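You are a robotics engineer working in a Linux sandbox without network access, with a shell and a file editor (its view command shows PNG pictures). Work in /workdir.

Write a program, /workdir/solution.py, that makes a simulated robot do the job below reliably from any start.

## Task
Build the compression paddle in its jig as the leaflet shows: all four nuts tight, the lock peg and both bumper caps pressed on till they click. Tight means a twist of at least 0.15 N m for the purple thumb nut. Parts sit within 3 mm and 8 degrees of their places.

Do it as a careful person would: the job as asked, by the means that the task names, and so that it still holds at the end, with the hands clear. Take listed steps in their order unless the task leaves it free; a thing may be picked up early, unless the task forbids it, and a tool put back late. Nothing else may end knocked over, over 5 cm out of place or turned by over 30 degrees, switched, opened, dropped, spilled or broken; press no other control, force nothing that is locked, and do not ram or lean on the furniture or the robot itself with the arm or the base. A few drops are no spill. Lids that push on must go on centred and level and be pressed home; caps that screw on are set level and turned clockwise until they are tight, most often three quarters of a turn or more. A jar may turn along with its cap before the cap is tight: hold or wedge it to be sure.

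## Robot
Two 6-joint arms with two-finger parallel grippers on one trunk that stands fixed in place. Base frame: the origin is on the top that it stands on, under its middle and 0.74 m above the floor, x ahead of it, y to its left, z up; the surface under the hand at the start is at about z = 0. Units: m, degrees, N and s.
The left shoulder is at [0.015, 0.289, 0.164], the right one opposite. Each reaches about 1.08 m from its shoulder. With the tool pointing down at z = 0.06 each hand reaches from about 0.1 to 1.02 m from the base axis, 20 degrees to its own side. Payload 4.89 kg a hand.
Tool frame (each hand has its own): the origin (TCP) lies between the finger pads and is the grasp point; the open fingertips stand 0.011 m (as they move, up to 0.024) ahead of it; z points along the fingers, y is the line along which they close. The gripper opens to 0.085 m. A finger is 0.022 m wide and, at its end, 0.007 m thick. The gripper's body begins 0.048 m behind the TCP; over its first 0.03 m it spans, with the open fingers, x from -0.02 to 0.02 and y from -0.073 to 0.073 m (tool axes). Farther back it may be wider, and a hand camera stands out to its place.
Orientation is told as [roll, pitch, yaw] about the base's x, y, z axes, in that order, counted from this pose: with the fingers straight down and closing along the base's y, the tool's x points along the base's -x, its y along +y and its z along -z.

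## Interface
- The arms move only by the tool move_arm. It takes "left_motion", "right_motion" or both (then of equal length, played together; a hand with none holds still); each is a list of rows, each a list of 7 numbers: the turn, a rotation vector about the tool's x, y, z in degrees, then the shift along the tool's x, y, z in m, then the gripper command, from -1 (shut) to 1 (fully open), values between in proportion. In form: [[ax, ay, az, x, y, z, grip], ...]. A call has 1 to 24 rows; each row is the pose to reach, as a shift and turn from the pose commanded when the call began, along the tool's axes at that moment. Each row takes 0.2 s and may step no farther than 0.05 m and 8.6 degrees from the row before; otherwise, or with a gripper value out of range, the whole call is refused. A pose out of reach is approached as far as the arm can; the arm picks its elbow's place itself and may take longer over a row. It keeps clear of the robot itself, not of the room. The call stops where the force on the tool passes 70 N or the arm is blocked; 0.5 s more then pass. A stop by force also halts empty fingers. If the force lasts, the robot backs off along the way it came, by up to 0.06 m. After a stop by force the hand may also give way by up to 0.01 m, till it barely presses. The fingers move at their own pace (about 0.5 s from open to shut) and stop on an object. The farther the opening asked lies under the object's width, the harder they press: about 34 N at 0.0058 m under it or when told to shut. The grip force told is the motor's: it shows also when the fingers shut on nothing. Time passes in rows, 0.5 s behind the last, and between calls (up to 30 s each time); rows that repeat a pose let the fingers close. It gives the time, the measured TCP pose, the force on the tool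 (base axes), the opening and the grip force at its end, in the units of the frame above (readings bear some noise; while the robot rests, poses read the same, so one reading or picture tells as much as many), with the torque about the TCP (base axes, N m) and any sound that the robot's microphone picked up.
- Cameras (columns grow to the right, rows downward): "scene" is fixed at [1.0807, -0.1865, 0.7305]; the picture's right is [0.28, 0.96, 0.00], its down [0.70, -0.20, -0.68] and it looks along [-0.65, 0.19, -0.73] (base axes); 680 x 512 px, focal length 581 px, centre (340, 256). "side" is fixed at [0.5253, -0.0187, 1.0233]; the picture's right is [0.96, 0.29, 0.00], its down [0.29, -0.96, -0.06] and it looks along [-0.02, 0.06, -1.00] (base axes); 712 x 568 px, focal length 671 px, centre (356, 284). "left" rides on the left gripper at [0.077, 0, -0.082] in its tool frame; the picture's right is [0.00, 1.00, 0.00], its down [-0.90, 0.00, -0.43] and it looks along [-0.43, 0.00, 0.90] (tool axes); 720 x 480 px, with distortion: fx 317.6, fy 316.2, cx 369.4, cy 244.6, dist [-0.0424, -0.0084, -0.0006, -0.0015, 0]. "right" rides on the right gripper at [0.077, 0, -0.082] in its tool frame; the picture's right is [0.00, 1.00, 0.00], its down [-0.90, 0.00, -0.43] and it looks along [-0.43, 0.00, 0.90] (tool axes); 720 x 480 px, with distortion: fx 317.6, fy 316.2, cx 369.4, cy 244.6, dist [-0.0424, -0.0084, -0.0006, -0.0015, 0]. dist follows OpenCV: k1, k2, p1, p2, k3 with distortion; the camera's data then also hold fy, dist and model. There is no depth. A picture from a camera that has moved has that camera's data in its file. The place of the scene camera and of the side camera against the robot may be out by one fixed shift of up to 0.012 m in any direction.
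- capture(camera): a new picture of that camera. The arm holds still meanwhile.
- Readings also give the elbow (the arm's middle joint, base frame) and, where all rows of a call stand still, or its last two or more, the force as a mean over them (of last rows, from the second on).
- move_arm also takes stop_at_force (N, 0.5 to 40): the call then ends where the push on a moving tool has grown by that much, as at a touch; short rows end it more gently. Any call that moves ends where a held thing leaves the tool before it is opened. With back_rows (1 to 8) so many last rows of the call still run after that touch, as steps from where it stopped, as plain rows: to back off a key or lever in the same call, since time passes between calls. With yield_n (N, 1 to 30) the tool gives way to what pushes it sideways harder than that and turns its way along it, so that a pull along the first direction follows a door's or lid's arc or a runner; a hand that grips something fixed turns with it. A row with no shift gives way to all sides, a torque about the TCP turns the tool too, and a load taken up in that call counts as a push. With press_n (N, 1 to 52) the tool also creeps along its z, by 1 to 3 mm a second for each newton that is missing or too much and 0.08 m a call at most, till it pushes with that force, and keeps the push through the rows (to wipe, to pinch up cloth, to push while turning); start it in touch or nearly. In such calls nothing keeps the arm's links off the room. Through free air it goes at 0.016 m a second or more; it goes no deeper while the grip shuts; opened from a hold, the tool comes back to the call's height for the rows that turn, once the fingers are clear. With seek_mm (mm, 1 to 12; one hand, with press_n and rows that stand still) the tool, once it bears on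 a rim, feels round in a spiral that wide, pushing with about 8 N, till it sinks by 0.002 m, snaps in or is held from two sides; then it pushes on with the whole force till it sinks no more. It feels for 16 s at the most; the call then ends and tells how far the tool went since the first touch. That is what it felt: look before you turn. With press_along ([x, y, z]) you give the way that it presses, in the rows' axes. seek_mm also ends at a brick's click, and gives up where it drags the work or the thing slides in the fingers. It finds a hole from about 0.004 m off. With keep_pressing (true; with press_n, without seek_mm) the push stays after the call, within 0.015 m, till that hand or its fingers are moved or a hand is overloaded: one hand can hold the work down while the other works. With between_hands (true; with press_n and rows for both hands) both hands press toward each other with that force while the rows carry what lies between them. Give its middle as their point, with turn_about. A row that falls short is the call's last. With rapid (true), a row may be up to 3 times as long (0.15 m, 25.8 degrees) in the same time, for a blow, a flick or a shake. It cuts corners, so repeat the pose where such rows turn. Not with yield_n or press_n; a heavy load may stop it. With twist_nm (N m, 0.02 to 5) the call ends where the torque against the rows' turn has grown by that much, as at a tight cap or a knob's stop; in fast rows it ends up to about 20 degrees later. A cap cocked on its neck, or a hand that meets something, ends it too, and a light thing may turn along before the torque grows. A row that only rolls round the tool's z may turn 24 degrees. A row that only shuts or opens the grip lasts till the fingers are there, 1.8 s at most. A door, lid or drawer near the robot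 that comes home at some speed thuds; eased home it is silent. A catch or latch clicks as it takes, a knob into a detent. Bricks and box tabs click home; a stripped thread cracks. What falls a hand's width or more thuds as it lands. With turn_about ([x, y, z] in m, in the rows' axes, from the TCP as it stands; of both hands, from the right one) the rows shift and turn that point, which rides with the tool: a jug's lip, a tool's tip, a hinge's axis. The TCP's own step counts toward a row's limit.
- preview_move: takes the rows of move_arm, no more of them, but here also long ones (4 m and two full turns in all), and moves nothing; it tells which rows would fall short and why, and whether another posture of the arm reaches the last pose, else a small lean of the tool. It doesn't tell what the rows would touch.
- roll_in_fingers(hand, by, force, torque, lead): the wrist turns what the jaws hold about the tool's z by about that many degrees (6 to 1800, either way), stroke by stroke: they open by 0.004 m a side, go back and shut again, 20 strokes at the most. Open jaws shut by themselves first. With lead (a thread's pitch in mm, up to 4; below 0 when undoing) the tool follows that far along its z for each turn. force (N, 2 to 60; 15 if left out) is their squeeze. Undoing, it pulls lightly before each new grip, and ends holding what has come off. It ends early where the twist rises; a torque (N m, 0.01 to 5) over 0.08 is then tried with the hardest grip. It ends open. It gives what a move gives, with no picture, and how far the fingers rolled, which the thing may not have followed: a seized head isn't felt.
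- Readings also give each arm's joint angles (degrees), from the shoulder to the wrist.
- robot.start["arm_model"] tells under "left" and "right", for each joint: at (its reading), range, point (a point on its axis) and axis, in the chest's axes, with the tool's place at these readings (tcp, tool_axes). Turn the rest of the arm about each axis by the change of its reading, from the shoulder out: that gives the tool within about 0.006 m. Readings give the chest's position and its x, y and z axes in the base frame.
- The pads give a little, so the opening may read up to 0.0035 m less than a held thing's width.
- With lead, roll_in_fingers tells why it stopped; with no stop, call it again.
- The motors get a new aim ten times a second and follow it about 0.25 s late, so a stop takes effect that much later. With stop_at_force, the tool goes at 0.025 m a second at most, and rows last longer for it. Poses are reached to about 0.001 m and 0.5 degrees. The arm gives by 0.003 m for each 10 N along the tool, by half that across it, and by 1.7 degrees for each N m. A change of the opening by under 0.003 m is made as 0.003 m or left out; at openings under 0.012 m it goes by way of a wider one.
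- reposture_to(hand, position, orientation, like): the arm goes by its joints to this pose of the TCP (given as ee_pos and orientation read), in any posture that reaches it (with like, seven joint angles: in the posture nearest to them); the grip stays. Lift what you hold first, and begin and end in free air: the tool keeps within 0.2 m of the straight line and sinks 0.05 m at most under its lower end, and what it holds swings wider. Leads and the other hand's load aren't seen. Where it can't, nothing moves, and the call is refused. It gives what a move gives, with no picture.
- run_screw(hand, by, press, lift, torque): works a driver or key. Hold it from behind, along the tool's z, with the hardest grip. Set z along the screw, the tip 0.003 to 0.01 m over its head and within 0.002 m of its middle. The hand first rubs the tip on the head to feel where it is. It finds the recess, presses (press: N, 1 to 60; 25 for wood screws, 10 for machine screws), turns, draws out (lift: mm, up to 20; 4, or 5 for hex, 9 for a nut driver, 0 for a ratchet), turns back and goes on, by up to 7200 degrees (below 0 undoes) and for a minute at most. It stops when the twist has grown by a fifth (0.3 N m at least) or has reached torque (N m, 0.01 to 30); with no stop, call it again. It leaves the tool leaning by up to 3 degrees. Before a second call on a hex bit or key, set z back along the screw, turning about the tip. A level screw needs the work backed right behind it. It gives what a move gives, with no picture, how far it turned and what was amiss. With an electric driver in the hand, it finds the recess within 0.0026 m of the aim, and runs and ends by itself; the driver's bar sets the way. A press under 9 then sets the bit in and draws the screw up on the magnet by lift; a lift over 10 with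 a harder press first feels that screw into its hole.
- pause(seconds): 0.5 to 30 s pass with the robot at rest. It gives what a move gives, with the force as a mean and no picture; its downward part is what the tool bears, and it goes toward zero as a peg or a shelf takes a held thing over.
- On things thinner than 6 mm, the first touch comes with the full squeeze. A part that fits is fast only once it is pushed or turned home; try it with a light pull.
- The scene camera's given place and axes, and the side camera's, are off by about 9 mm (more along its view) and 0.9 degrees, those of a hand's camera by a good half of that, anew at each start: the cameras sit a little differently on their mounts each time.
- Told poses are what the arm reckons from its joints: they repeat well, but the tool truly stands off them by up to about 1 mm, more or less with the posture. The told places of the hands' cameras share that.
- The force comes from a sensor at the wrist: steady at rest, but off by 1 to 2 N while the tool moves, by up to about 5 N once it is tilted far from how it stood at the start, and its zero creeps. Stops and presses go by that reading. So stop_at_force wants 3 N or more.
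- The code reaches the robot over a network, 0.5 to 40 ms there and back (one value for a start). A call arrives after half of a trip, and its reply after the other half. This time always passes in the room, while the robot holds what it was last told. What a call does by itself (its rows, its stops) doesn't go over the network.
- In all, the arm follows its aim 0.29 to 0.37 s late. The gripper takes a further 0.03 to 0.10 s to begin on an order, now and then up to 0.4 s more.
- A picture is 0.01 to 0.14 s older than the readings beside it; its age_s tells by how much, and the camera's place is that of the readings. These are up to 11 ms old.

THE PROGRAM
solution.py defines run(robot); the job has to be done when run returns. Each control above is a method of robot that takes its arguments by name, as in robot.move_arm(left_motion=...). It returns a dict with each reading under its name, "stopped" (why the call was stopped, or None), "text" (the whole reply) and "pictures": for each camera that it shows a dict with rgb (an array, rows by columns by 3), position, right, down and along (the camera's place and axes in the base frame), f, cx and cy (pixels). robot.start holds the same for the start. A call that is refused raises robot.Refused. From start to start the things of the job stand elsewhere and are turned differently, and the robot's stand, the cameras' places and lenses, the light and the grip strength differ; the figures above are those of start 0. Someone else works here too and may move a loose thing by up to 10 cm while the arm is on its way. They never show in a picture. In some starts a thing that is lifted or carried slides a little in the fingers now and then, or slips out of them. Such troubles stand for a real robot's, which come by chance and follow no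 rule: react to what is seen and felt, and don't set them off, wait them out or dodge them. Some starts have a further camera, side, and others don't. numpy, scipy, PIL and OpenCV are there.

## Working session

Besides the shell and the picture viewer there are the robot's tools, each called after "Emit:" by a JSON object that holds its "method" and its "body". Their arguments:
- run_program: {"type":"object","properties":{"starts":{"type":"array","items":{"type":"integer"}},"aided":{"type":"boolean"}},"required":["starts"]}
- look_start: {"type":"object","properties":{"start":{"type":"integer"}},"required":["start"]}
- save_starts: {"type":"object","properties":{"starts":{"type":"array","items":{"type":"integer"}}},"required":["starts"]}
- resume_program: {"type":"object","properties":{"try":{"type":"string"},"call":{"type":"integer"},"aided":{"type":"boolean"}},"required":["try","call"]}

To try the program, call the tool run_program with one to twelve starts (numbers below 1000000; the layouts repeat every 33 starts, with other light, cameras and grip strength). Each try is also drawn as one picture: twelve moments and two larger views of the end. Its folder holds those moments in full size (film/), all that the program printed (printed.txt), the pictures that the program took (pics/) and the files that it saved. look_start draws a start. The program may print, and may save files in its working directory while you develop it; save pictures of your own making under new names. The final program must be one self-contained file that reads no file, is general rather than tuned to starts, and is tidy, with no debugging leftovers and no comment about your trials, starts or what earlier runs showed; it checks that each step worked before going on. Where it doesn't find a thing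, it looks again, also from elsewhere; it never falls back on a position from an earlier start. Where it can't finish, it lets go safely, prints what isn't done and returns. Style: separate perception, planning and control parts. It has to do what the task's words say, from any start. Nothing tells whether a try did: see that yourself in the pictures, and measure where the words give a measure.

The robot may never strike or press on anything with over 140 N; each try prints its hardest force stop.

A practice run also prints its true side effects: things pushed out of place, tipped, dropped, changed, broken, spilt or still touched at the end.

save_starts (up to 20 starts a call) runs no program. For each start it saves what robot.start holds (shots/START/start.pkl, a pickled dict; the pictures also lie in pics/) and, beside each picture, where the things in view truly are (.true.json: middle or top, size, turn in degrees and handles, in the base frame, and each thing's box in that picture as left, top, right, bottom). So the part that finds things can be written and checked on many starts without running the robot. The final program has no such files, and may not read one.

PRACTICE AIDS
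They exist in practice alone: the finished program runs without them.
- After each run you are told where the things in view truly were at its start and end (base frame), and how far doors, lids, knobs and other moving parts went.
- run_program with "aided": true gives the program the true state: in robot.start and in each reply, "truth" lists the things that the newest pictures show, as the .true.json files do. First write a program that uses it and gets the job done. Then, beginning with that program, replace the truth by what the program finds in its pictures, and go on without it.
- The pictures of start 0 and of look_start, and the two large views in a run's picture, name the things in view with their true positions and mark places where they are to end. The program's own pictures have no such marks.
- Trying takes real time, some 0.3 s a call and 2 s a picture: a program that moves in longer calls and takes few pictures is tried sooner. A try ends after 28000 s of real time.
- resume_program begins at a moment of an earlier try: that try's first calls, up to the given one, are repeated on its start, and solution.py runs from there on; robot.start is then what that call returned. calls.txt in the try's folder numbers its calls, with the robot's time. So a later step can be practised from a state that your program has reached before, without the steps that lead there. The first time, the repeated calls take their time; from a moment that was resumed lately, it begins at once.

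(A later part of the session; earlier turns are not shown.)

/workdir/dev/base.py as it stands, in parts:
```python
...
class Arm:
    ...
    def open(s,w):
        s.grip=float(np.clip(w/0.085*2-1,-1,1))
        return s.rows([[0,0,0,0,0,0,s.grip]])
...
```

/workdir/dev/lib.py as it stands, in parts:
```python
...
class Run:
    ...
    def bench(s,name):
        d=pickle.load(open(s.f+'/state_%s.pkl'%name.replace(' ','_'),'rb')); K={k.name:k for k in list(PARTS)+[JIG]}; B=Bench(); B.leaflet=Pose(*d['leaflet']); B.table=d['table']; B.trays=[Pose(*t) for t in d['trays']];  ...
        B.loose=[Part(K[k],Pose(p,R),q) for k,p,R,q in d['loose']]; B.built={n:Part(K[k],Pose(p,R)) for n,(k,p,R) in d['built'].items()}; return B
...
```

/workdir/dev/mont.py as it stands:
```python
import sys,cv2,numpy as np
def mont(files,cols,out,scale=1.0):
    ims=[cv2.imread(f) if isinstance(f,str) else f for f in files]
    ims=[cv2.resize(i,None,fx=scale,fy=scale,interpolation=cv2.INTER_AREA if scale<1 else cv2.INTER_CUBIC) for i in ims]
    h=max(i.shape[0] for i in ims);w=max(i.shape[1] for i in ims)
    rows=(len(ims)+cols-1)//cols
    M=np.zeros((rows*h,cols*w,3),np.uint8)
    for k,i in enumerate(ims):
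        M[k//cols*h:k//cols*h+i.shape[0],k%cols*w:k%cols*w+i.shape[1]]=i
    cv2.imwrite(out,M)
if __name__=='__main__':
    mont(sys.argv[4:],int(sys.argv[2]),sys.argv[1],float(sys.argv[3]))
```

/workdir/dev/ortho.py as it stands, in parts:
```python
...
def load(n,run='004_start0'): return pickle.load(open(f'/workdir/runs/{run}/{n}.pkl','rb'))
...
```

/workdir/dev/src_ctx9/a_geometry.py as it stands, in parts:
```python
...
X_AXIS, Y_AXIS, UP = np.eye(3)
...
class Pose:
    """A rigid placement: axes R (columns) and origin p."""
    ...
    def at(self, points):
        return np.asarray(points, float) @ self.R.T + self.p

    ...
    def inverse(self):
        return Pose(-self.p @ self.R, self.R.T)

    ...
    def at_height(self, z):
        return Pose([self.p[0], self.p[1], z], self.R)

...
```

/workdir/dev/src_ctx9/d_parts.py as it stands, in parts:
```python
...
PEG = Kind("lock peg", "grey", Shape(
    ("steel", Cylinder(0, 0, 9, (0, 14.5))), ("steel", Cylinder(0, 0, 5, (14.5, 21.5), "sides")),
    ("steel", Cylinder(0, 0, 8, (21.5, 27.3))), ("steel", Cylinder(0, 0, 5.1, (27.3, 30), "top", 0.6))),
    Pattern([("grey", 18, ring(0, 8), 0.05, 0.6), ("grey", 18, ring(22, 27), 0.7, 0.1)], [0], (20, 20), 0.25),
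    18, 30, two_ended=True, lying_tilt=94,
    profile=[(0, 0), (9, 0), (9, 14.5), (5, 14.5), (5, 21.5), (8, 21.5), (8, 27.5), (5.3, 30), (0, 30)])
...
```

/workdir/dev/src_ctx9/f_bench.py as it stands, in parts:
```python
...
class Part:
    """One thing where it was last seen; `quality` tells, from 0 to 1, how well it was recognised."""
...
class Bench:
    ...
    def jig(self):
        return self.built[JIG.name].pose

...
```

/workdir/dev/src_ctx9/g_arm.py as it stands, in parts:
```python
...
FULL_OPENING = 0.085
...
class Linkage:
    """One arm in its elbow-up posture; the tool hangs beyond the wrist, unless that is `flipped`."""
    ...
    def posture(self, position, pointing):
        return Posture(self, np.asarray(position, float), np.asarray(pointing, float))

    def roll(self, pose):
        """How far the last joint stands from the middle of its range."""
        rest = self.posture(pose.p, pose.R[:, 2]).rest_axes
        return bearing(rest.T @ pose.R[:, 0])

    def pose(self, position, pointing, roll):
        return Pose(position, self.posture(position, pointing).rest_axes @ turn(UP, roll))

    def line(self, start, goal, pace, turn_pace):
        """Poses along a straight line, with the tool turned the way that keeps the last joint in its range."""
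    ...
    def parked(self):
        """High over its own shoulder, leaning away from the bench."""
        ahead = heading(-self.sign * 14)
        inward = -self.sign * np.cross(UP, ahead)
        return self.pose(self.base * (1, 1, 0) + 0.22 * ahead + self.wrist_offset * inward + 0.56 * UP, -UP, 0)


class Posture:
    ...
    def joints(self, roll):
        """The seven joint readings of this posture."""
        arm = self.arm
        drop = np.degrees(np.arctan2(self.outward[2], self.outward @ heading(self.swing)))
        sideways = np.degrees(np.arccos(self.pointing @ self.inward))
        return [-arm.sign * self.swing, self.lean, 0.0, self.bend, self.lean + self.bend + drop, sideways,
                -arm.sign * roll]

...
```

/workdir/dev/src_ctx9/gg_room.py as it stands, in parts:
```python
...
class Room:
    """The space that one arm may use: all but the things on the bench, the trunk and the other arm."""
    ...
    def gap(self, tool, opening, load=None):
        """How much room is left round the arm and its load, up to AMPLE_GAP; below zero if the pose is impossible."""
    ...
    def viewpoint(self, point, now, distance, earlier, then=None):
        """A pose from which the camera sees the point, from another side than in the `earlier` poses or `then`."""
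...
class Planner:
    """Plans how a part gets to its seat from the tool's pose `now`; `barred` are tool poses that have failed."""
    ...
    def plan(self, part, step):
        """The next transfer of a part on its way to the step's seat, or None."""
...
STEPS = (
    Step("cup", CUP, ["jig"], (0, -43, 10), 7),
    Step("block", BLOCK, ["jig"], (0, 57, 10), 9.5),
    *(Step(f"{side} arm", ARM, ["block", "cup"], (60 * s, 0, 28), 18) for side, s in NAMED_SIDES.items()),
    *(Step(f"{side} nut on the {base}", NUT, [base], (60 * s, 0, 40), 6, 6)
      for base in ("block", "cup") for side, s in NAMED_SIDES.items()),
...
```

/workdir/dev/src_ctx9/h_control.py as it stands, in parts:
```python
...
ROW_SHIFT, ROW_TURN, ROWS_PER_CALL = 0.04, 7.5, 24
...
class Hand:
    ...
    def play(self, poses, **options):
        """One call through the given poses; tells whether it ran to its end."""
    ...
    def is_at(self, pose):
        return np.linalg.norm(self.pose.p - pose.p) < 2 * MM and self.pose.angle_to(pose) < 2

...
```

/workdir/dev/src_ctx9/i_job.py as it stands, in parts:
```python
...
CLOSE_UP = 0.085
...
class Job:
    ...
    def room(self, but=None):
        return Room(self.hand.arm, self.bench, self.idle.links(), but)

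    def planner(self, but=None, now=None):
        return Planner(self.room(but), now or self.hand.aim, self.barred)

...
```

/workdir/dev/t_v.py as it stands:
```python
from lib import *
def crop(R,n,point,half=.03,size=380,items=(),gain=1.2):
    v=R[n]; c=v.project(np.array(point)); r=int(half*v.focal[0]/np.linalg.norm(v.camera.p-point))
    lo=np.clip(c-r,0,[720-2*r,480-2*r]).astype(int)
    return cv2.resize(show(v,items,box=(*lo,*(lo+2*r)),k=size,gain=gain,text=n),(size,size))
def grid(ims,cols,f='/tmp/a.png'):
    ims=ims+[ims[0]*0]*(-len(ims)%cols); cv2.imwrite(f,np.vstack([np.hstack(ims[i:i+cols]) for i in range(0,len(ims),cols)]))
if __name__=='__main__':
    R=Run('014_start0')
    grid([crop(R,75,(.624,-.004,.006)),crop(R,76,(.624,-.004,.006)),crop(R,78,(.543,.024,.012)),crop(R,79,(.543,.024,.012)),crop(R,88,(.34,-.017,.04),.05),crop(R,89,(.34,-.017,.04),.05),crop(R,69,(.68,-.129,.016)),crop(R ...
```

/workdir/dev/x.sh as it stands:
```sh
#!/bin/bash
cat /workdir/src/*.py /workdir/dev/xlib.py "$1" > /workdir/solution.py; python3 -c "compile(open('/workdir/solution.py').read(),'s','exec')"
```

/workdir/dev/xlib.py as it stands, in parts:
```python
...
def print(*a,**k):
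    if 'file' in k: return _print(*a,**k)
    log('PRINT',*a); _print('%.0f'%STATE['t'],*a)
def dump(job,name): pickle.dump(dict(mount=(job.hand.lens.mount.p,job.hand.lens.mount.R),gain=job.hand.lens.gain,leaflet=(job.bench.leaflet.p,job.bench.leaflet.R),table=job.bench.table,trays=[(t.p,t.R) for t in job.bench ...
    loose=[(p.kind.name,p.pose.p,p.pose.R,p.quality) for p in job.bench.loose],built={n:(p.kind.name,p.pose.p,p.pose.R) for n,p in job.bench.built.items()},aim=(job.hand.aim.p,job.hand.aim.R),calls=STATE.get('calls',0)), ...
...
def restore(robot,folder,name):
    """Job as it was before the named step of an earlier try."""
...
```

```bash
cd /workdir; cat > dev/e25.py <<'E'
def run(robot):
    job=restore(robot,'035_start1040','lock peg'); h=job.hand; h.aim=h.pose; h.grip=h.opening
    rep=robot.pause(seconds=0.5); print('joints',rep['left_joint angles'],'model',np.round(h.arm.posture(h.pose.p,h.pose.R[:,2]).joints(h.arm.roll(h.pose)),1))
    B=job.bench; B.loose=[p for p in B.loose if p.kind is not PEG]+[Part(PEG,Pose((0.2337,0.1715,0.004)))]
    part=B.loose[-1]; step=job.to_do[0]
    draft=job.planner(part).plan(part,step); pose=job.room().viewpoint(part.centre,h.aim,CLOSE_UP,[],draft and draft.grasp.tool)
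    route=job.room().route(h.aim,pose,FULL_OPENING)
    pickle.dump(dict(aim=(h.aim.p,h.aim.R),goal=(pose.p,pose.R)),open('case.pkl','wb'))
    print('route',[(r.p*1000,np.round(r.R[:,2],2)) for r in route])
    for c in ('scene','side'):
        try: cv2.imwrite('a_%s.png'%c,robot.capture(camera=c)['pictures'][c]['rgb'][...,::-1])
        except Exception as e: print(e)
    poses=[h.aim]
    for g in route: poses+=h.arm.line(poses[-1],g,ROW_SHIFT,ROW_TURN)
    for p in poses[1:]:
        print(p.p*1000,np.round(p.R[:,2]*100),np.round(h.arm.posture(p.p,p.R[:,2]).joints(h.arm.roll(p)),1),'gap %.1f'%(job.room().gap(p,FULL_OPENING)*1000))
E
dev/x.sh dev/e25.py; python3 - <<'E'
import pickle,numpy as np
st=pickle.load(open('/workdir/runs/035_start1040/start.pkl','rb'))
print(st['arm_model']['left'])
E
```

```text
{'at': [17.4, 9.65, 0.0, 94.16, 103.81, 89.99, 17.41], 'range': [[-170.0, 170.0], [-95.0, 112.0], [0.0, 0.0], [2.0, 164.0], [-66.0, 273.0], [-170.0, 170.0], [-175.0, 175.0]], 'point': [[0.06, 0.42, 0.0], [0.0187, 0.2883, 0.0], [0.0187, 0.2883, 0.0], [0.1259, 0.392, 0.419], [0.4891, 0.2782, 0.3255], [0.4511, 0.157, 0.3255], [0.5466, 0.1271, 0.2255]], 'axis': [[0.0, 0.0, -1.0], [0.299, 0.9542, 0.0], [0.0, 0.0, 0.0], [0.299, 0.9542, 0.0], [-0.299, -0.9542, 0.0], [0.9542, -0.299, 0.0001], [-0.0001, 0.0001, 1.0]], 'slides': [False, False, False, False, False, False, False], 'tcp': [0.5466, 0.1271, 0.0834], 'tool_axes': [[-1.0, -0.0002, -0.0001], [-0.0002, 1.0, -0.0001], [0.0001, -0.0001, -1.0]]}
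```

Emit:
{"method": "resume_program", "body": {"try": "035_start1040", "call": 245, "aided": true}}

```text
start 1040: the program ran to its end; ended at 1106 s after 4 calls; force stops 0; side effects: none; picture: runs/036_start1040/film.png
truly, at the start (base frame, m): black paddle jig middle [0.354, -0.056, 0.018], turned 135.0 degrees; grey carrier block middle [0.457, -0.295, 0.027], turned 135.0 degrees; clear spot cup middle [0.086, 0.097, 0.027], turned 134.0 degrees; silver side arm middle [0.497, -0.233, 0.014], turned -135.0 degrees; red coding pin middle [0.474, 0.067, 0.012], turned 136.0 degrees; silver side arm middle [0.538, -0.192, 0.014], turned -135.0 degrees; yellow coding pin middle [0.6, -0.212, 0.016], turned 36.0 degrees; purple thumb nut middle [0.249, 0.09, 0.011], turned 137.0 degrees; purple thumb nut middle [0.143, 0.146, 0.011], turned -6.0 degrees; purple thumb nut middle [0.295, 0.14, 0.011], turned 137.0 degrees; purple thumb nut middle [0.228, 0.212, 0.011], turned 75.0 degrees; teal bumper cap middle [0.655, -0.367, 0.007], turned 142.0 degrees; teal bumper cap middle [0.618, -0.15, 0.011], turned 122.0 degrees; steel lock peg middle [0.187, 0.257, 0.013], turned 37.0 degrees; paddle leaflet middle [0.195, -0.268, 0.133], turned 129.0 degrees; paddle arm tray middle [0.526, -0.225, 0.006], turned 135.0 degrees
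truly, at the end (base frame, m): black paddle jig middle [0.354, -0.057, 0.018], turned 135.0 degrees; grey carrier block middle [0.314, -0.097, 0.033], turned 135.0 degrees; clear spot cup middle [0.384, -0.026, 0.033], turned 135.0 degrees; silver side arm middle [0.403, -0.092, 0.048], turned 135.0 degrees; red coding pin middle [0.336, -0.118, 0.039], turned 62.0 degrees; silver side arm middle [0.317, -0.009, 0.048], turned 135.0 degrees; yellow coding pin middle [0.293, -0.076, 0.039], turned -24.0 degrees; purple thumb nut middle [0.357, -0.139, 0.057], turned 112.0 degrees; purple thumb nut middle [0.427, -0.068, 0.057], turned 28.0 degrees; purple thumb nut middle [0.271, -0.055, 0.057], turned 97.0 degrees; purple thumb nut middle [0.342, 0.017, 0.057], turned 42.0 degrees; teal bumper cap middle [0.655, -0.367, 0.007], turned 142.0 degrees; teal bumper cap middle [0.618, -0.15, 0.011], turned 122.0 degrees; steel lock peg middle [0.234, 0.171, 0.019], turned -140.0 degrees; paddle cup tray middle [0.183, 0.116, 0.006], turned 137.0 degrees; pink patient top middle [-0.149, 0.138, 0.044], its own corners (two of the hem, then the upper outer ends) [[-0.221, 0.199, 0.004], [-0.128, 0.144, 0.002], [-0.297, 0.104, 0.012], [-0.155, 0.23, 0.001]], the middle of its top edge [-0.093, 0.037, 0.004], 12% lying open
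1104 joints [74.8, 18.1, 0.0, 156.1, 181.3, 153.8, -98.0] model [ 74.8  18.1   0.  156.1 181.5 153.8 -98.2]
1104 route [(array([233.7, 171.5, 104. ]), array([ 0.,  0., -1.]))]
1104 [216.2 167.4  85.9] [ 85.  18. -49.] [ 73.   14.2   0.  156.3 179.9 150.  -95.7] gap 15.7
1104 [217.4 167.7  87.2] [ 82.  17. -55.] [ 70.9  10.1   0.  156.5 177.7 145.9 -93.3] gap 17.7
1104 [218.7 168.   88.5] [ 78.  16. -61.] [ 68.5   5.6   0.  156.5 174.7 141.5 -90.8] gap -1000.0
1104 [219.9 168.3  89.8] [ 73.  15. -67.] [ 65.7   1.    0.  156.4 171.2 136.7 -88.3] gap 20.0
1104 [221.2 168.6  91.1] [ 68.  14. -72.] [ 62.5  -3.6   0.  156.  167.1 131.7 -85.9] gap 20.0
1104 [222.4 168.9  92.4] [ 62.  13. -78.] [ 59.   -8.    0.  155.5 162.6 126.5 -83.4] gap 20.0
1104 [223.7 169.2  93.7] [ 55.  11. -83.] [ 55.3 -12.    0.  154.7 157.8 121.3 -80.9] gap 20.0
1104 [224.9 169.4  94.9] [ 48.  10. -87.] [ 51.4 -15.4   0.  153.8 152.9 116.1 -78.5] gap 20.0
1104 [226.2 169.7  96.2] [ 41.   8. -91.] [ 47.5 -18.1   0.  152.7 148.  111.2 -76. ] gap 20.0
1104 [227.4 170.   97.5] [ 34.   7. -94.] [ 43.7 -20.2   0.  151.5 143.2 106.5 -73.5] gap 20.0
1104 [228.7 170.3  98.8] [ 27.   5. -96.] [ 40.1 -21.5   0.  150.1 138.5 102.3 -71.1] gap 20.0
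1104 [229.9 170.6 100.1] [ 19.   4. -98.] [ 36.7 -22.2   0.  148.7 134.2  98.5 -68.6] gap 20.0
1104 [231.2 170.9 101.4] [ 13.   3. -99.] [ 33.8 -22.4   0.  147.3 130.1  95.2 -66.1] gap 20.0
1104 [232.4 171.2 102.7] [   6.    1. -100.] [ 31.1 -22.3   0.  145.9 126.3  92.4 -63.7] gap 20.0
1104 [233.7 171.5 104. ] [   0.    0. -100.] [ 28.8 -21.8   0.  144.6 122.8  90.  -61.2] gap 20.0
```

```bash
cd /workdir; cat > dev/e26.py <<'E'
def run(robot):
    job=restore(robot,'035_start1040','lock peg'); h=job.hand; h.aim=h.pose; h.grip=FULL_OPENING
    goal=Pose(*pickle.load(open('/workdir/runs/036_start1040/case.pkl','rb'))['goal'])
    poses=h.arm.line(h.aim,goal,ROW_SHIFT,ROW_TURN)
    steps=[h.aim.inverse()@p for p in poses]
    rows=[[*Rotation.from_matrix(s.R).as_rotvec(degrees=True).tolist(),*s.p.tolist(),1.0] for s in steps]
    r=robot.preview_move(left_motion=rows); print(r['text'][:600])
    for i,p in enumerate(poses[:6]):
        t=STATE['t']; h.play([p]); r=robot.pause(seconds=0.5)
        print(i,'dt %.1f'%(STATE['t']-t),h.pose.p*1000,'joints',r['left_joint angles'],'model',np.round(h.arm.posture(p.p,p.R[:,2]).joints(h.arm.roll(p)),1),h.force)
        if not h.is_at(p): break
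    for c in ('scene','side'):
        try: cv2.imwrite('a_%s.png'%c,robot.capture(camera=c)['pictures'][c]['rgb'][...,::-1])
        except Exception as e: print(e)
E
dev/x.sh dev/e26.py; ls runs/036_start1040
```

```text
a_scene.png
a_side.png
calls.txt
case.pkl
film
film.png
log.txt
pics
printed.txt
solution.py
start.pkl
```

Emit:
{"method": "resume_program", "body": {"try": "035_start1040", "call": 245, "aided": true}}

```text
start 1040: the program ran to its end; ended at 1117 s after 16 calls; force stops 0; side effects: none; picture: runs/037_start1040/film.png
truly, at the start (base frame, m): black paddle jig middle [0.354, -0.056, 0.018], turned 135.0 degrees; grey carrier block middle [0.457, -0.295, 0.027], turned 135.0 degrees; clear spot cup middle [0.086, 0.097, 0.027], turned 134.0 degrees; silver side arm middle [0.497, -0.233, 0.014], turned -135.0 degrees; red coding pin middle [0.474, 0.067, 0.012], turned 136.0 degrees; silver side arm middle [0.538, -0.192, 0.014], turned -135.0 degrees; yellow coding pin middle [0.6, -0.212, 0.016], turned 36.0 degrees; purple thumb nut middle [0.249, 0.09, 0.011], turned 137.0 degrees; purple thumb nut middle [0.143, 0.146, 0.011], turned -6.0 degrees; purple thumb nut middle [0.295, 0.14, 0.011], turned 137.0 degrees; purple thumb nut middle [0.228, 0.212, 0.011], turned 75.0 degrees; teal bumper cap middle [0.655, -0.367, 0.007], turned 142.0 degrees; teal bumper cap middle [0.618, -0.15, 0.011], turned 122.0 degrees; steel lock peg middle [0.187, 0.257, 0.013], turned 37.0 degrees; paddle leaflet middle [0.195, -0.268, 0.133], turned 129.0 degrees; paddle arm tray middle [0.526, -0.225, 0.006], turned 135.0 degrees
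truly, at the end (base frame, m): black paddle jig middle [0.354, -0.057, 0.018], turned 135.0 degrees; grey carrier block middle [0.314, -0.097, 0.033], turned 135.0 degrees; clear spot cup middle [0.384, -0.026, 0.033], turned 135.0 degrees; silver side arm middle [0.403, -0.092, 0.048], turned 135.0 degrees; red coding pin middle [0.336, -0.118, 0.039], turned 62.0 degrees; silver side arm middle [0.317, -0.009, 0.048], turned 135.0 degrees; yellow coding pin middle [0.293, -0.076, 0.039], turned -24.0 degrees; purple thumb nut middle [0.357, -0.139, 0.057], turned 112.0 degrees; purple thumb nut middle [0.427, -0.068, 0.057], turned 28.0 degrees; purple thumb nut middle [0.271, -0.055, 0.057], turned 97.0 degrees; purple thumb nut middle [0.342, 0.017, 0.057], turned 42.0 degrees; teal bumper cap middle [0.655, -0.367, 0.007], turned 142.0 degrees; teal bumper cap middle [0.618, -0.15, 0.011], turned 122.0 degrees; steel lock peg middle [0.234, 0.171, 0.019], turned -140.0 degrees; paddle cup tray middle [0.183, 0.116, 0.006], turned 137.0 degrees; pink patient top middle [-0.149, 0.138, 0.044], its own corners (two of the hem, then the upper outer ends) [[-0.221, 0.199, 0.004], [-0.128, 0.144, 0.002], [-0.297, 0.104, 0.012], [-0.155, 0.23, 0.001]], the middle of its top edge [-0.093, 0.037, 0.004], 12% lying open
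1104 every row is in reach
1106 0 dt 1.6 [216.3 167.8  85.8] joints [73.1, 14.5, 0.0, 156.3, 179.9, 150.2, -95.4] model [ 73.   14.2   0.  156.3 179.9 150.  -95.7] [ 0.8  2.9 -1.2]
1108 1 dt 2.0 [217.6 167.4  87.1] joints [71.0, 10.3, 0.0, 156.4, 177.6, 146.1, -92.9] model [ 70.9  10.1   0.  156.5 177.7 145.9 -93.3] [ 1.   2.9 -0.9]
1110 2 dt 1.9 [218.5 168.5  88.1] joints [68.6, 5.5, 0.0, 156.4, 174.1, 141.5, -90.4] model [ 68.5   5.6   0.  156.5 174.7 141.5 -90.8] [ 0.9  2.4 -0.5]
1112 3 dt 2.0 [219.9 168.3  89.4] joints [65.7, 1.1, 0.0, 156.3, 171.1, 136.7, -88.1] model [ 65.7   1.    0.  156.4 171.2 136.7 -88.3] [ 0.7  2.3 -1.1]
1114 4 dt 1.9 [220.9 168.6  91.2] joints [62.5, -3.7, 0.0, 156.0, 167.0, 131.6, -85.5] model [ 62.5  -3.6   0.  156.  167.1 131.7 -85.9] [ 0.7  2.7 -0.8]
1116 5 dt 2.0 [223.  169.5  92.6] joints [59.1, -7.7, 0.0, 155.5, 163.0, 126.8, -83.2] model [ 59.   -8.    0.  155.5 162.6 126.5 -83.4] [ 0.8  2.1 -0.9]
```

```bash
cd /workdir; cat dev/lib.py | head -40; cat dev/t_way.py | head -40
```

```text
import glob,pickle,sys
PIXEL_ORIGIN=0.0
for f in sorted(glob.glob('/workdir/src/*.py')):
    exec(compile(open(f).read(),f,'exec'))
sys.path.insert(0,'/workdir/dev')
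from mont import mont
np.set_printoptions(precision=2,suppress=True,linewidth=200)
def cam_tool(pic):
    R=np.c_[pic['right'],pic['down'],pic['along']]; U,_,V=np.linalg.svd(R)
    return Pose(pic['position'],U@V)@nominal_mount().inverse()
def draw(view,items,box=None,k=4,gain=1.2,ms=None,pad=15):
    pts=[]
    for shape,pose in items:
        e,_=shape.visible_edges(pose.local(view.camera.p)); pts.append(view.project(pose.at(e.point)))
    pts=np.concatenate(pts)
    H,W=view.raw.shape[:2]
    if box is None:
        lo=np.clip(pts.min(0)-pad,0,[W-9,H-9]).astype(int); hi=np.clip(pts.max(0)+pad,lo+8,[W,H]).astype(int)
    else: lo,hi=np.array(box[:2]),np.array(box[2:])
    if k>20: k=k/max(hi-lo)
    im=np.clip(view.rgb[lo[1]:hi[1],lo[0]:hi[0],::-1]*gain,0,255).astype(np.uint8)
    im=cv2.resize(im,None,fx=k,fy=k,interpolation=cv2.INTER_CUBIC)
    for p in pts: cv2.circle(im,tuple(np.round(((p-lo+0.5)*k-0.5)*16).astype(int).tolist()),14,(0,255,0),-1,cv2.LINE_AA,4)
    if ms is not None:
        for p in ms.pixels: cv2.circle(im,tuple(np.round(((p-lo+0.5)*k-0.5)*16).astype(int).tolist()),14,(0,0,255),-1,cv2.LINE_AA,4)
    return im
def load(folder,name,lens):
    d=pickle.load(open(f'/workdir/runs/{folder}/{name}.pkl','rb')); v=View(d[0],Pose(d[1],d[2]),d[3],lens); v.truth=d[4] if len(d)>4 else None; return v
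def quick_balance(views):
    px=np.concatenate([v.raw[::6,::6].reshape(-1,3) for v in views]).astype(float)
    g=(px[:,1]>1.1*px[:,0])&(px[:,1]>1.02*px[:,2])&(px[:,0]>0.65*px[:,1])&(px[:,1]>50)
    views[0].lens.gain=TABLE_RGB/np.median(px[g],0)
def things(views):
    T={}
    for v in views:
        for t in v.truth or []: T.setdefault((t['name'],round(t['centre'][0]*100/2),round(t['centre'][1]*100/2)),t)
    return list(T.values())
class Run:
    def __init__(s,f):
        s.f='/workdir/runs/'+f; s.S=pickle.load(open(s.f+'/shots.pkl','rb')); s.lens=Lens(); s.lens.mount=Pose(*s.S[-1]['mount']); s.lens.gain=s.S[-1]['gain']
from t_v import *
import time
run,step=sys.argv[1:3]
R=Run(run); B=R.bench(step); st=pickle.load(open(R.f+'/start.pkl','rb')); d=pickle.load(open(R.f+'/state_%s.pkl'%step.replace(' ','_'),'rb'))
arm=Linkage(st,'left'); arm.flipped=False; ra=Linkage(st,'right'); ra.flipped=False; pk=ra.parked()
links=ra.posture(pk.p,pk.R[:,2]).links()+[(pk.at([0,0,-.12]),pk.p,.06)]
aim=Pose(*d['aim']); S=[s for s in STEPS if s.name==step][0]
for p in B.loose: print(p.kind.name,p.centre*1000,'%.0f %.2f'%(p.pose.tilt,p.quality))
print('aim',aim.p,aim.yaw,arm.roll(aim),'clutter',len(B.clutter),B.clutter.min(0),B.clutter.max(0))
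part=min((p for p in B.loose if p.kind is S.kind),key=lambda p:(not p.upright,flat_distance(p.centre,B.jig.p)))
room=Room(arm,B,links); t=time.time()
draft=Planner(Room(arm,B,links,part),aim,[]).plan(part,S); print('draft',draft and (draft.final,draft.grasp.tool.p,draft.grasp.yaw,draft.grasp.tilt),time.time()-t)
vp=room.viewpoint(part.centre,aim,.085,[],draft and draft.grasp.tool); print('vp',vp and (vp.p,vp.yaw,vp.tilt,arm.roll(vp),room.gap(vp,FULL_OPENING)))
print('gap start',room.gap(aim,FULL_OPENING)); print('route',room.route(aim,vp,FULL_OPENING))
print([round(room.gap(p,FULL_OPENING)*1000) for p in arm.line(aim,vp,.015,8)])
def why(room,tool,opening):
    posture=room.arm.posture(tool.p,tool.R[:,2])
    if not posture.allows(bearing(posture.rest_axes.T@tool.R[:,0])): return 'reach bend %.0f'%posture.bend
    links=posture.links(); out={}
    for name,(tree,radius) in zip(['low','trunk','clutter','other','leaflet'],room.trees):
        for i,l in enumerate(links[2:],2):
            m=beads([l]); out[name+str(i)]=(tree.query(m[:,:3])[0]-m[:,3]).min()-radius-4*MM
    for i,l in enumerate(links[:5]): out['own%d'%i]=box_gap(beads([l])+(0,0,0,6*MM),tool,*hand_boxes(round(opening,3)))
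    out['hand']=box_gap(room.balls,tool,*hand_boxes(round(opening,3)))
    k=min(out,key=out.get); return '%s %.0f'%(k,out[k]*1000)
print([why(room,p,FULL_OPENING) for p in arm.line(aim,vp,.015,8)])
for h in (.2,.3):
    print(h,[why(room,p,FULL_OPENING) for p in arm.line(aim.at_height(h),vp.at_height(h),.03,16)])
print(B.clutter[B.clutter[:,0]>-.02]*1000)
```

```bash
cd /workdir; cat dev/t_v.py | head -30; cat > dev/t_self.py <<'E'
from t_v import *
R=Run('035_start1040'); step='lock peg'; B=R.bench(step); st=pickle.load(open(R.f+'/start.pkl','rb'))
arm=Linkage(st,'left'); arm.flipped=False; ra=Linkage(st,'right'); ra.flipped=False; pk=ra.parked()
links=ra.posture(pk.p,pk.R[:,2]).links()+[(pk.at([0,0,-.12]),pk.p,.06)]
aim=Pose(*pickle.load(open('/workdir/runs/036_start1040/case.pkl','rb'))['aim']); S=[s for s in STEPS if s.name==step][0]
B.loose=[p for p in B.loose if p.kind is not PEG]+[Part(PEG,Pose((0.2337,0.1715,0.004)))]; part=B.loose[-1]
room=Room(arm,B,links); draft=Planner(Room(arm,B,links,part),aim,[]).plan(part,S)
s=R.S[64]; earlier=[Pose(s['p'],s['R'])]
vp=room.viewpoint(part.centre,aim,.085,earlier,draft and draft.grasp.tool); print('vp',vp.p,vp.yaw,vp.tilt,arm.roll(vp))
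route=room.route(aim,vp,FULL_OPENING); poses=[aim]
for g in route: poses+=arm.line(poses[-1],g,ROW_SHIFT,ROW_TURN)
for p in poses: print(p.p*1000,np.round(p.R[:,2]*100),np.round(arm.posture(p.p,p.R[:,2]).joints(arm.roll(p)),1),'gap %.1f'%(room.gap(p,FULL_OPENING)*1000))
E
cd dev; python3 t_self.py
```

```text
from lib import *
def crop(R,n,point,half=.03,size=380,items=(),gain=1.2):
    v=R[n]; c=v.project(np.array(point)); r=int(half*v.focal[0]/np.linalg.norm(v.camera.p-point))
    lo=np.clip(c-r,0,[720-2*r,480-2*r]).astype(int)
    return cv2.resize(show(v,items,box=(*lo,*(lo+2*r)),k=size,gain=gain,text=n),(size,size))
def grid(ims,cols,f='/tmp/a.png'):
    ims=ims+[ims[0]*0]*(-len(ims)%cols); cv2.imwrite(f,np.vstack([np.hstack(ims[i:i+cols]) for i in range(0,len(ims),cols)]))
if __name__=='__main__':
    R=Run('014_start0')
    grid([crop(R,75,(.624,-.004,.006)),crop(R,76,(.624,-.004,.006)),crop(R,78,(.543,.024,.012)),crop(R,79,(.543,.024,.012)),crop(R,88,(.34,-.017,.04),.05),crop(R,89,(.34,-.017,.04),.05),crop(R,69,(.68,-.129,.016)),crop(R,70,(.68,-.129,.016))],4)
vp [0.23 0.17 0.1 ] -165.00000000000003 180.0 -43.795419766319334
[214.9 167.1  84.6] [ 88.  18. -44.] [ 74.8  18.1   0.  156.1 181.5 153.8 -98.2] gap 12.6
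[214.9 167.1  84.6] [ 88.  18. -44.] [ 74.8  18.1   0.  156.1 181.5 153.8 -98.2] gap 12.6
[222.2  155.33  84.6 ] [ 86.  18. -48.] [ 72.9  16.5   0.  154.6 181.  150.7 -94.5] gap 14.6
[229.51 143.56  84.6 ] [ 83.  17. -53.] [ 71.   14.9   0.  152.9 179.6 147.5 -90.7] gap 15.7
[236.81 131.79  84.6 ] [ 80.  17. -57.] [ 69.   13.2   0.  151.2 177.5 144.1 -87. ] gap 13.9
[244.12 120.02  84.6 ] [ 77.  16. -62.] [ 67.1  11.6   0.  149.3 175.  140.5 -83.3] gap 13.4
[251.42 108.25  84.6 ] [ 73.  15. -66.] [ 65.1  10.2   0.  147.4 172.1 136.8 -79.5] gap 12.6
[258.72  96.49  84.6 ] [ 69.  14. -71.] [ 63.1   9.    0.  145.3 169.  133.  -75.8] gap 8.7
[266.03  84.72  84.6 ] [ 65.  13. -75.] [ 61.1   8.1   0.  143.1 165.8 129.1 -72. ] gap 7.8
[273.33  72.95  84.6 ] [ 60.  12. -79.] [ 59.2   7.5   0.  140.8 162.5 125.2 -68.3] gap 10.1
[280.64  61.18  84.6 ] [ 55.  11. -83.] [ 57.3   7.3   0.  138.3 159.2 121.3 -64.6] gap 15.2
[287.94  49.41  84.6 ] [ 49.  10. -87.] [ 55.5   7.3   0.  135.8 155.8 117.5 -60.8] gap 20.0
[295.24  37.64  84.6 ] [ 44.   9. -90.] [ 53.8   7.7   0.  133.1 152.5 113.8 -57.1] gap 20.0
[302.55  25.87  84.6 ] [ 38.   8. -92.] [ 52.1   8.3   0.  130.4 149.2 110.2 -53.4] gap 20.0
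[309.85  14.1   84.6 ] [ 32.   7. -95.] [ 50.6   9.3   0.  127.5 145.9 106.8 -49.6] gap 20.0
[317.16   2.33  84.6 ] [ 26.   5. -96.] [ 49.3  10.4   0.  124.6 142.7 103.5 -45.9] gap 20.0
[324.46  -9.44  84.6 ] [ 21.   4. -98.] [ 48.1  11.7   0.  121.7 139.6 100.4 -42.2] gap 16.0
[331.76 -21.21  84.6 ] [ 15.   3. -99.] [ 47.   13.2   0.  118.7 136.6  97.5 -38.4] gap 12.3
[339.07 -32.98  84.6 ] [ 10.   2. -99.] [ 46.   14.8   0.  115.7 133.6  94.8 -34.7] gap 11.7
[346.37 -44.74  84.6 ] [   5.    1. -100.] [ 45.2  16.6   0.  112.6 130.7  92.3 -30.9] gap 16.5
[353.68 -56.51  84.6 ] [   0.    0. -100.] [ 44.5  18.4   0.  109.5 127.8  90.  -27.2] gap 19.0
[345.11 -40.23  85.99] [   0.    0. -100.] [ 43.9  16.1   0.  112.4 128.5  90.  -22.1] gap 17.3
[336.54 -23.94  87.37] [   0.    0. -100.] [ 43.2  13.8   0.  115.3 129.1  90.  -17.1] gap 16.9
[327.97  -7.65  88.76] [   0.    0. -100.] [ 42.5  11.4   0.  118.1 129.5  90.  -12. ] gap 15.2
[319.4    8.63  90.14] [   0.    0. -100.] [ 41.8   9.    0.  120.9 129.9  90.   -6.9] gap 17.8
[310.83  24.92  91.53] [   0.    0. -100.] [ 40.9   6.5   0.  123.5 130.1  90.   -1.8] gap 20.0
[302.26  41.21  92.91] [   0.    0. -100.] [ 40.    4.    0.  126.2 130.2  90.    3.2] gap 20.0
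[293.69  57.49  94.3 ] [   0.    0. -100.] [ 39.1   1.3   0.  128.7 130.1  90.    8.3] gap 20.0
[285.12  73.78  95.69] [   0.    0. -100.] [ 38.   -1.4   0.  131.2 129.8  90.   13.4] gap 20.0
[276.55  90.07  97.07] [   0.    0. -100.] [ 36.9  -4.3   0.  133.7 129.3  90.   18.4] gap 20.0
[267.98 106.35  98.46] [   0.    0. -100.] [ 35.6  -7.4   0.  136.  128.6  90.   23.5] gap 20.0
[259.41 122.64  99.84] [   0.    0. -100.] [ 34.2 -10.6   0.  138.3 127.7  90.   28.6] gap 20.0
[250.84 138.93 101.23] [   0.    0. -100.] [ 32.6 -14.1   0.  140.5 126.4  90.   33.7] gap 20.0
[242.27 155.21 102.61] [   0.    0. -100.] [ 30.8 -17.8   0.  142.6 124.8  90.   38.7] gap 20.0
[233.7 171.5 104. ] [   0.    0. -100.] [ 28.8 -21.8   0.  144.6 122.8  90.   43.8] gap 20.0
[233.7 171.5 104. ] [   0.    0. -100.] [ 28.8 -21.8   0.  144.6 122.8  90.   43.8] gap 20.0
```

```bash
cd /workdir; cat > dev/e26.py <<'E'
def run(robot):
    job=restore(robot,'035_start1040','lock peg'); h=job.hand; h.aim=h.pose; h.grip=FULL_OPENING
    goal=h.arm.pose(job.bench.jig.p,-UP,-27.2).at_height(h.aim.p[2])
    poses=h.arm.line(h.aim,goal,ROW_SHIFT,ROW_TURN)
    steps=[h.aim.inverse()@p for p in poses]
    rows=[[*Rotation.from_matrix(s.R).as_rotvec(degrees=True).tolist(),*s.p.tolist(),1.0] for s in steps]
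    r=robot.preview_move(left_motion=rows); print(r['text'][:600])
    for i,p in enumerate(poses[:6]):
        t=STATE['t']; ok=h.play([p]); r=robot.pause(seconds=0.5)
        print(i,'dt %.1f'%(STATE['t']-t),h.pose.p*1000,'joints',r['left_joint angles'],'model',np.round(h.arm.posture(p.p,p.R[:,2]).joints(h.arm.roll(p)),1),h.force)
        for c in ('scene','side'):
            cv2.imwrite('a%d_%s.png'%(i,c),robot.capture(camera=c)['pictures'][c]['rgb'][...,::-1])
        if not h.is_at(p): break
E
dev/x.sh dev/e26.py
```

```text
(no output)
```

Emit:
{"method": "resume_program", "body": {"try": "035_start1040", "call": 245, "aided": true}}

```text
start 1040: the program crashed; ended at 1105 s after 2 calls; force stops 0; side effects: none; picture: runs/038_start1040/film.png
truly, at the start (base frame, m): black paddle jig middle [0.354, -0.056, 0.018], turned 135.0 degrees; grey carrier block middle [0.457, -0.295, 0.027], turned 135.0 degrees; clear spot cup middle [0.086, 0.097, 0.027], turned 134.0 degrees; silver side arm middle [0.497, -0.233, 0.014], turned -135.0 degrees; red coding pin middle [0.474, 0.067, 0.012], turned 136.0 degrees; silver side arm middle [0.538, -0.192, 0.014], turned -135.0 degrees; yellow coding pin middle [0.6, -0.212, 0.016], turned 36.0 degrees; purple thumb nut middle [0.249, 0.09, 0.011], turned 137.0 degrees; purple thumb nut middle [0.143, 0.146, 0.011], turned -6.0 degrees; purple thumb nut middle [0.295, 0.14, 0.011], turned 137.0 degrees; purple thumb nut middle [0.228, 0.212, 0.011], turned 75.0 degrees; teal bumper cap middle [0.655, -0.367, 0.007], turned 142.0 degrees; teal bumper cap middle [0.618, -0.15, 0.011], turned 122.0 degrees; steel lock peg middle [0.187, 0.257, 0.013], turned 37.0 degrees; paddle leaflet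 middle [0.195, -0.268, 0.133], turned 129.0 degrees; paddle arm tray middle [0.526, -0.225, 0.006], turned 135.0 degrees
truly, at the end (base frame, m): black paddle jig middle [0.354, -0.057, 0.018], turned 135.0 degrees; grey carrier block middle [0.314, -0.097, 0.033], turned 135.0 degrees; clear spot cup middle [0.384, -0.026, 0.033], turned 135.0 degrees; silver side arm middle [0.403, -0.092, 0.048], turned 135.0 degrees; red coding pin middle [0.336, -0.118, 0.039], turned 62.0 degrees; silver side arm middle [0.317, -0.009, 0.048], turned 135.0 degrees; yellow coding pin middle [0.293, -0.076, 0.039], turned -24.0 degrees; purple thumb nut middle [0.357, -0.139, 0.057], turned 112.0 degrees; purple thumb nut middle [0.427, -0.068, 0.057], turned 28.0 degrees; purple thumb nut middle [0.271, -0.055, 0.057], turned 97.0 degrees; purple thumb nut middle [0.342, 0.017, 0.057], turned 42.0 degrees; teal bumper cap middle [0.655, -0.367, 0.007], turned 142.0 degrees; teal bumper cap middle [0.618, -0.15, 0.011], turned 122.0 degrees; steel lock peg middle [0.234, 0.171, 0.019], turned -140.0 degrees; paddle cup tray middle [0.183, 0.116, 0.006], turned 137.0 degrees; pink patient top middle [-0.149, 0.138, 0.044], its own corners (two of the hem, then the upper outer ends) [[-0.221, 0.199, 0.004], [-0.128, 0.144, 0.002], [-0.297, 0.104, 0.012], [-0.155, 0.23, 0.001]], the middle of its top edge [-0.093, 0.037, 0.004], 12% lying open
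Traceback (most recent call last):
  File "solution.py", line 2188, in run
    r=robot.preview_move(left_motion=rows); print(r['text'][:600])
Refused: the rows must be a list of 1 to 24 entries
```

```bash
cd /workdir; sed -i 's/-UP,-27.2)/-UP,27.2)/; s/poses=h.arm.line(h.aim,goal,ROW_SHIFT,ROW_TURN)/poses=h.arm.line(h.aim,goal,ROW_SHIFT,ROW_TURN)[:24]/' dev/e26.py; dev/x.sh dev/e26.py
```

```text
(no output)
```

Emit:
{"method": "resume_program", "body": {"try": "035_start1040", "call": 245, "aided": true}}

```text
start 1040: the program ran to its end; ended at 1118 s after 26 calls; force stops 0; side effects: none; picture: runs/039_start1040/film.png
truly, at the start (base frame, m): black paddle jig middle [0.354, -0.056, 0.018], turned 135.0 degrees; grey carrier block middle [0.457, -0.295, 0.027], turned 135.0 degrees; clear spot cup middle [0.086, 0.097, 0.027], turned 134.0 degrees; silver side arm middle [0.497, -0.233, 0.014], turned -135.0 degrees; red coding pin middle [0.474, 0.067, 0.012], turned 136.0 degrees; silver side arm middle [0.538, -0.192, 0.014], turned -135.0 degrees; yellow coding pin middle [0.6, -0.212, 0.016], turned 36.0 degrees; purple thumb nut middle [0.249, 0.09, 0.011], turned 137.0 degrees; purple thumb nut middle [0.143, 0.146, 0.011], turned -6.0 degrees; purple thumb nut middle [0.295, 0.14, 0.011], turned 137.0 degrees; purple thumb nut middle [0.228, 0.212, 0.011], turned 75.0 degrees; teal bumper cap middle [0.655, -0.367, 0.007], turned 142.0 degrees; teal bumper cap middle [0.618, -0.15, 0.011], turned 122.0 degrees; steel lock peg middle [0.187, 0.257, 0.013], turned 37.0 degrees; paddle leaflet middle [0.195, -0.268, 0.133], turned 129.0 degrees; paddle arm tray middle [0.526, -0.225, 0.006], turned 135.0 degrees
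truly, at the end (base frame, m): black paddle jig middle [0.354, -0.057, 0.018], turned 135.0 degrees; grey carrier block middle [0.314, -0.097, 0.033], turned 135.0 degrees; clear spot cup middle [0.384, -0.026, 0.033], turned 135.0 degrees; silver side arm middle [0.403, -0.092, 0.048], turned 135.0 degrees; red coding pin middle [0.336, -0.118, 0.039], turned 62.0 degrees; silver side arm middle [0.317, -0.009, 0.048], turned 135.0 degrees; yellow coding pin middle [0.293, -0.076, 0.039], turned -24.0 degrees; purple thumb nut middle [0.357, -0.139, 0.057], turned 112.0 degrees; purple thumb nut middle [0.427, -0.068, 0.057], turned 28.0 degrees; purple thumb nut middle [0.271, -0.055, 0.057], turned 97.0 degrees; purple thumb nut middle [0.342, 0.017, 0.057], turned 42.0 degrees; teal bumper cap middle [0.655, -0.367, 0.007], turned 142.0 degrees; teal bumper cap middle [0.618, -0.15, 0.011], turned 122.0 degrees; steel lock peg middle [0.234, 0.171, 0.019], turned -140.0 degrees; paddle cup tray middle [0.183, 0.116, 0.006], turned 137.0 degrees; paddle leaflet middle [0.195, -0.268, 0.133], turned 129.0 degrees
1104 every row is in reach
1106 0 dt 1.7 [222.4 155.7  84.4] joints [72.8, 16.4, 0.0, 154.5, 180.5, 150.6, -94.1] model [ 72.9  16.5   0.  154.6 181.  150.7 -94.5] [ 0.8  3.4 -0.6]
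1108 1 dt 2.0 [230.  144.   84.6] joints [70.9, 14.7, 0.0, 152.9, 179.2, 147.4, -90.6] model [ 71.   14.9   0.  152.9 179.6 147.5 -90.7] [ 0.9  3.5 -1.1]
1110 2 dt 2.1 [237.2 132.4  84.8] joints [69.0, 13.2, 0.0, 151.2, 177.5, 144.1, -87.0] model [ 69.   13.2   0.  151.2 177.5 144.1 -87. ] [ 0.8  3.2 -0.6]
1112 3 dt 2.1 [244.3 120.   84.6] joints [67.0, 11.6, 0.0, 149.4, 175.2, 140.4, -83.3] model [ 67.1  11.6   0.  149.3 175.  140.5 -83.3] [ 0.8  3.1 -0.7]
1114 4 dt 2.0 [251.5 108.7  84.2] joints [65.0, 10.2, 0.0, 147.3, 171.8, 136.8, -79.4] model [ 65.1  10.2   0.  147.4 172.1 136.8 -79.5] [ 0.5  2.5 -0.4]
1116 5 dt 2.1 [258.7  96.9  84.6] joints [63.1, 9.0, 0.0, 145.2, 168.7, 133.1, -75.5] model [ 63.1   9.    0.  145.3 169.  133.  -75.8] [ 0.5  2.6 -0.7]
```

```bash
cd /workdir; cat > dev/e27.py <<'E'
def run(robot):
    print(robot.start['text'])
    for c in ('scene','side'):
        cv2.imwrite('a_%s.png'%(c),robot.capture(camera=c)['pictures'][c]['rgb'][...,::-1])
E
dev/x.sh dev/e27.py
```

```text
(no output)
```

Emit:
{"method": "resume_program", "body": {"try": "035_start1040", "call": 246, "aided": true}}

```text
start 1040: the program ran to its end; ended at 1109 s after 2 calls; force stops 1, the hardest at 196 N; side effects: none; picture: runs/040_start1040/film.png
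truly, at the start (base frame, m): black paddle jig middle [0.354, -0.056, 0.018], turned 135.0 degrees; grey carrier block middle [0.457, -0.295, 0.027], turned 135.0 degrees; clear spot cup middle [0.086, 0.097, 0.027], turned 134.0 degrees; silver side arm middle [0.497, -0.233, 0.014], turned -135.0 degrees; red coding pin middle [0.474, 0.067, 0.012], turned 136.0 degrees; silver side arm middle [0.538, -0.192, 0.014], turned -135.0 degrees; yellow coding pin middle [0.6, -0.212, 0.016], turned 36.0 degrees; purple thumb nut middle [0.249, 0.09, 0.011], turned 137.0 degrees; purple thumb nut middle [0.143, 0.146, 0.011], turned -6.0 degrees; purple thumb nut middle [0.295, 0.14, 0.011], turned 137.0 degrees; purple thumb nut middle [0.228, 0.212, 0.011], turned 75.0 degrees; teal bumper cap middle [0.655, -0.367, 0.007], turned 142.0 degrees; teal bumper cap middle [0.618, -0.15, 0.011], turned 122.0 degrees; steel lock peg middle [0.187, 0.257, 0.013], turned 37.0 degrees; paddle leaflet middle [0.195, -0.268, 0.133], turned 129.0 degrees; paddle arm tray middle [0.526, -0.225, 0.006], turned 135.0 degrees
truly, at the end (base frame, m): black paddle jig middle [0.354, -0.057, 0.018], turned 135.0 degrees; grey carrier block middle [0.314, -0.097, 0.033], turned 135.0 degrees; clear spot cup middle [0.384, -0.026, 0.033], turned 135.0 degrees; silver side arm middle [0.403, -0.092, 0.048], turned 135.0 degrees; red coding pin middle [0.336, -0.118, 0.039], turned 62.0 degrees; silver side arm middle [0.317, -0.009, 0.048], turned 135.0 degrees; yellow coding pin middle [0.293, -0.076, 0.039], turned -24.0 degrees; purple thumb nut middle [0.357, -0.139, 0.057], turned 112.0 degrees; purple thumb nut middle [0.427, -0.068, 0.057], turned 28.0 degrees; purple thumb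 nut middle [0.271, -0.055, 0.057], turned 97.0 degrees; purple thumb nut middle [0.342, 0.017, 0.057], turned 42.0 degrees; teal bumper cap middle [0.655, -0.367, 0.007], turned 142.0 degrees; teal bumper cap middle [0.618, -0.15, 0.011], turned 122.0 degrees; steel lock peg middle [0.238, 0.169, 0.019], turned -152.0 degrees; paddle cup tray middle [0.183, 0.116, 0.006], turned 137.0 degrees; pink patient top middle [-0.148, 0.139, 0.041], its own corners (two of the hem, then the upper outer ends) [[-0.221, 0.199, 0.004], [-0.128, 0.145, 0.002], [-0.297, 0.102, 0.012], [-0.156, 0.23, 0.001]], the middle of its top edge [-0.093, 0.037, 0.004], 12% lying open
0 clock: 1108.1
left_ee_pos: [0.2433, 0.1476, 0.0586]
left_orientation: [74.2, 60.5, -89.1]
left_force: [39.7, -45.1, -2.6]
left_moment: [-0.34, -0.74, 3.28]
left_grip_width: 0.0819
left_grip_force: 0.0
left_joint angles: [74.9, 44.2, 0.0, 148.6, 195.4, 172.3, -64.0]
left_elbow: [0.1299, 0.132, 0.4689]
right_ee_pos: [0.2411, -0.237, 0.5599]
right_orientation: [-0.1, 0.2, 14.0]
right_force: [1.2, -0.7, -0.2]
right_moment: [0.09, 0.15, -0.01]
right_grip_width: 0.0853
right_grip_force: 0.1
right_joint angles: [14.1, -24.9, 0.0, 74.8, 49.7, 90.1, 0.0]
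right_elbow: [-0.115, -0.4572, 0.55]
left joints allow a turn about the tool's z of: [90.0, -90.0]
chest position: [-0.0, -0.0001, 0.1638]
chest axes: [[1.0, 0.0, 0.0], [0.0, 1.0, 0.0], [0.0, 0.0, 1.0]]
stops so far: 1, the hardest at 196 N
stopped in row 4 (left hand): the force on the tool passed its limit at 196 N (the readings are from after the stop); the commanded pose is now the measured one
```

```bash
cd /workdir; python3 -c "
import cv2,numpy as np
a=cv2.imread('runs/040_start1040/a_scene.png');b=cv2.imread('runs/040_start1040/a_side.png');c=cv2.imread('runs/036_start1040/a_scene.png');d=cv2.imread('runs/036_start1040/a_side.png')
f=lambda im,box:cv2.resize(im[box[1]:box[3],box[0]:box[2]],(640,560),interpolation=cv2.INTER_CUBIC)
cv2.imwrite('/tmp/a.png',np.vstack([np.hstack([f(c,(200,0,520,280)),f(d,(0,0,712,568))]),np.hstack([f(a,(200,0,520,280)),f(b,(0,0,712,568))])]))"
```

```text
(no output)
```

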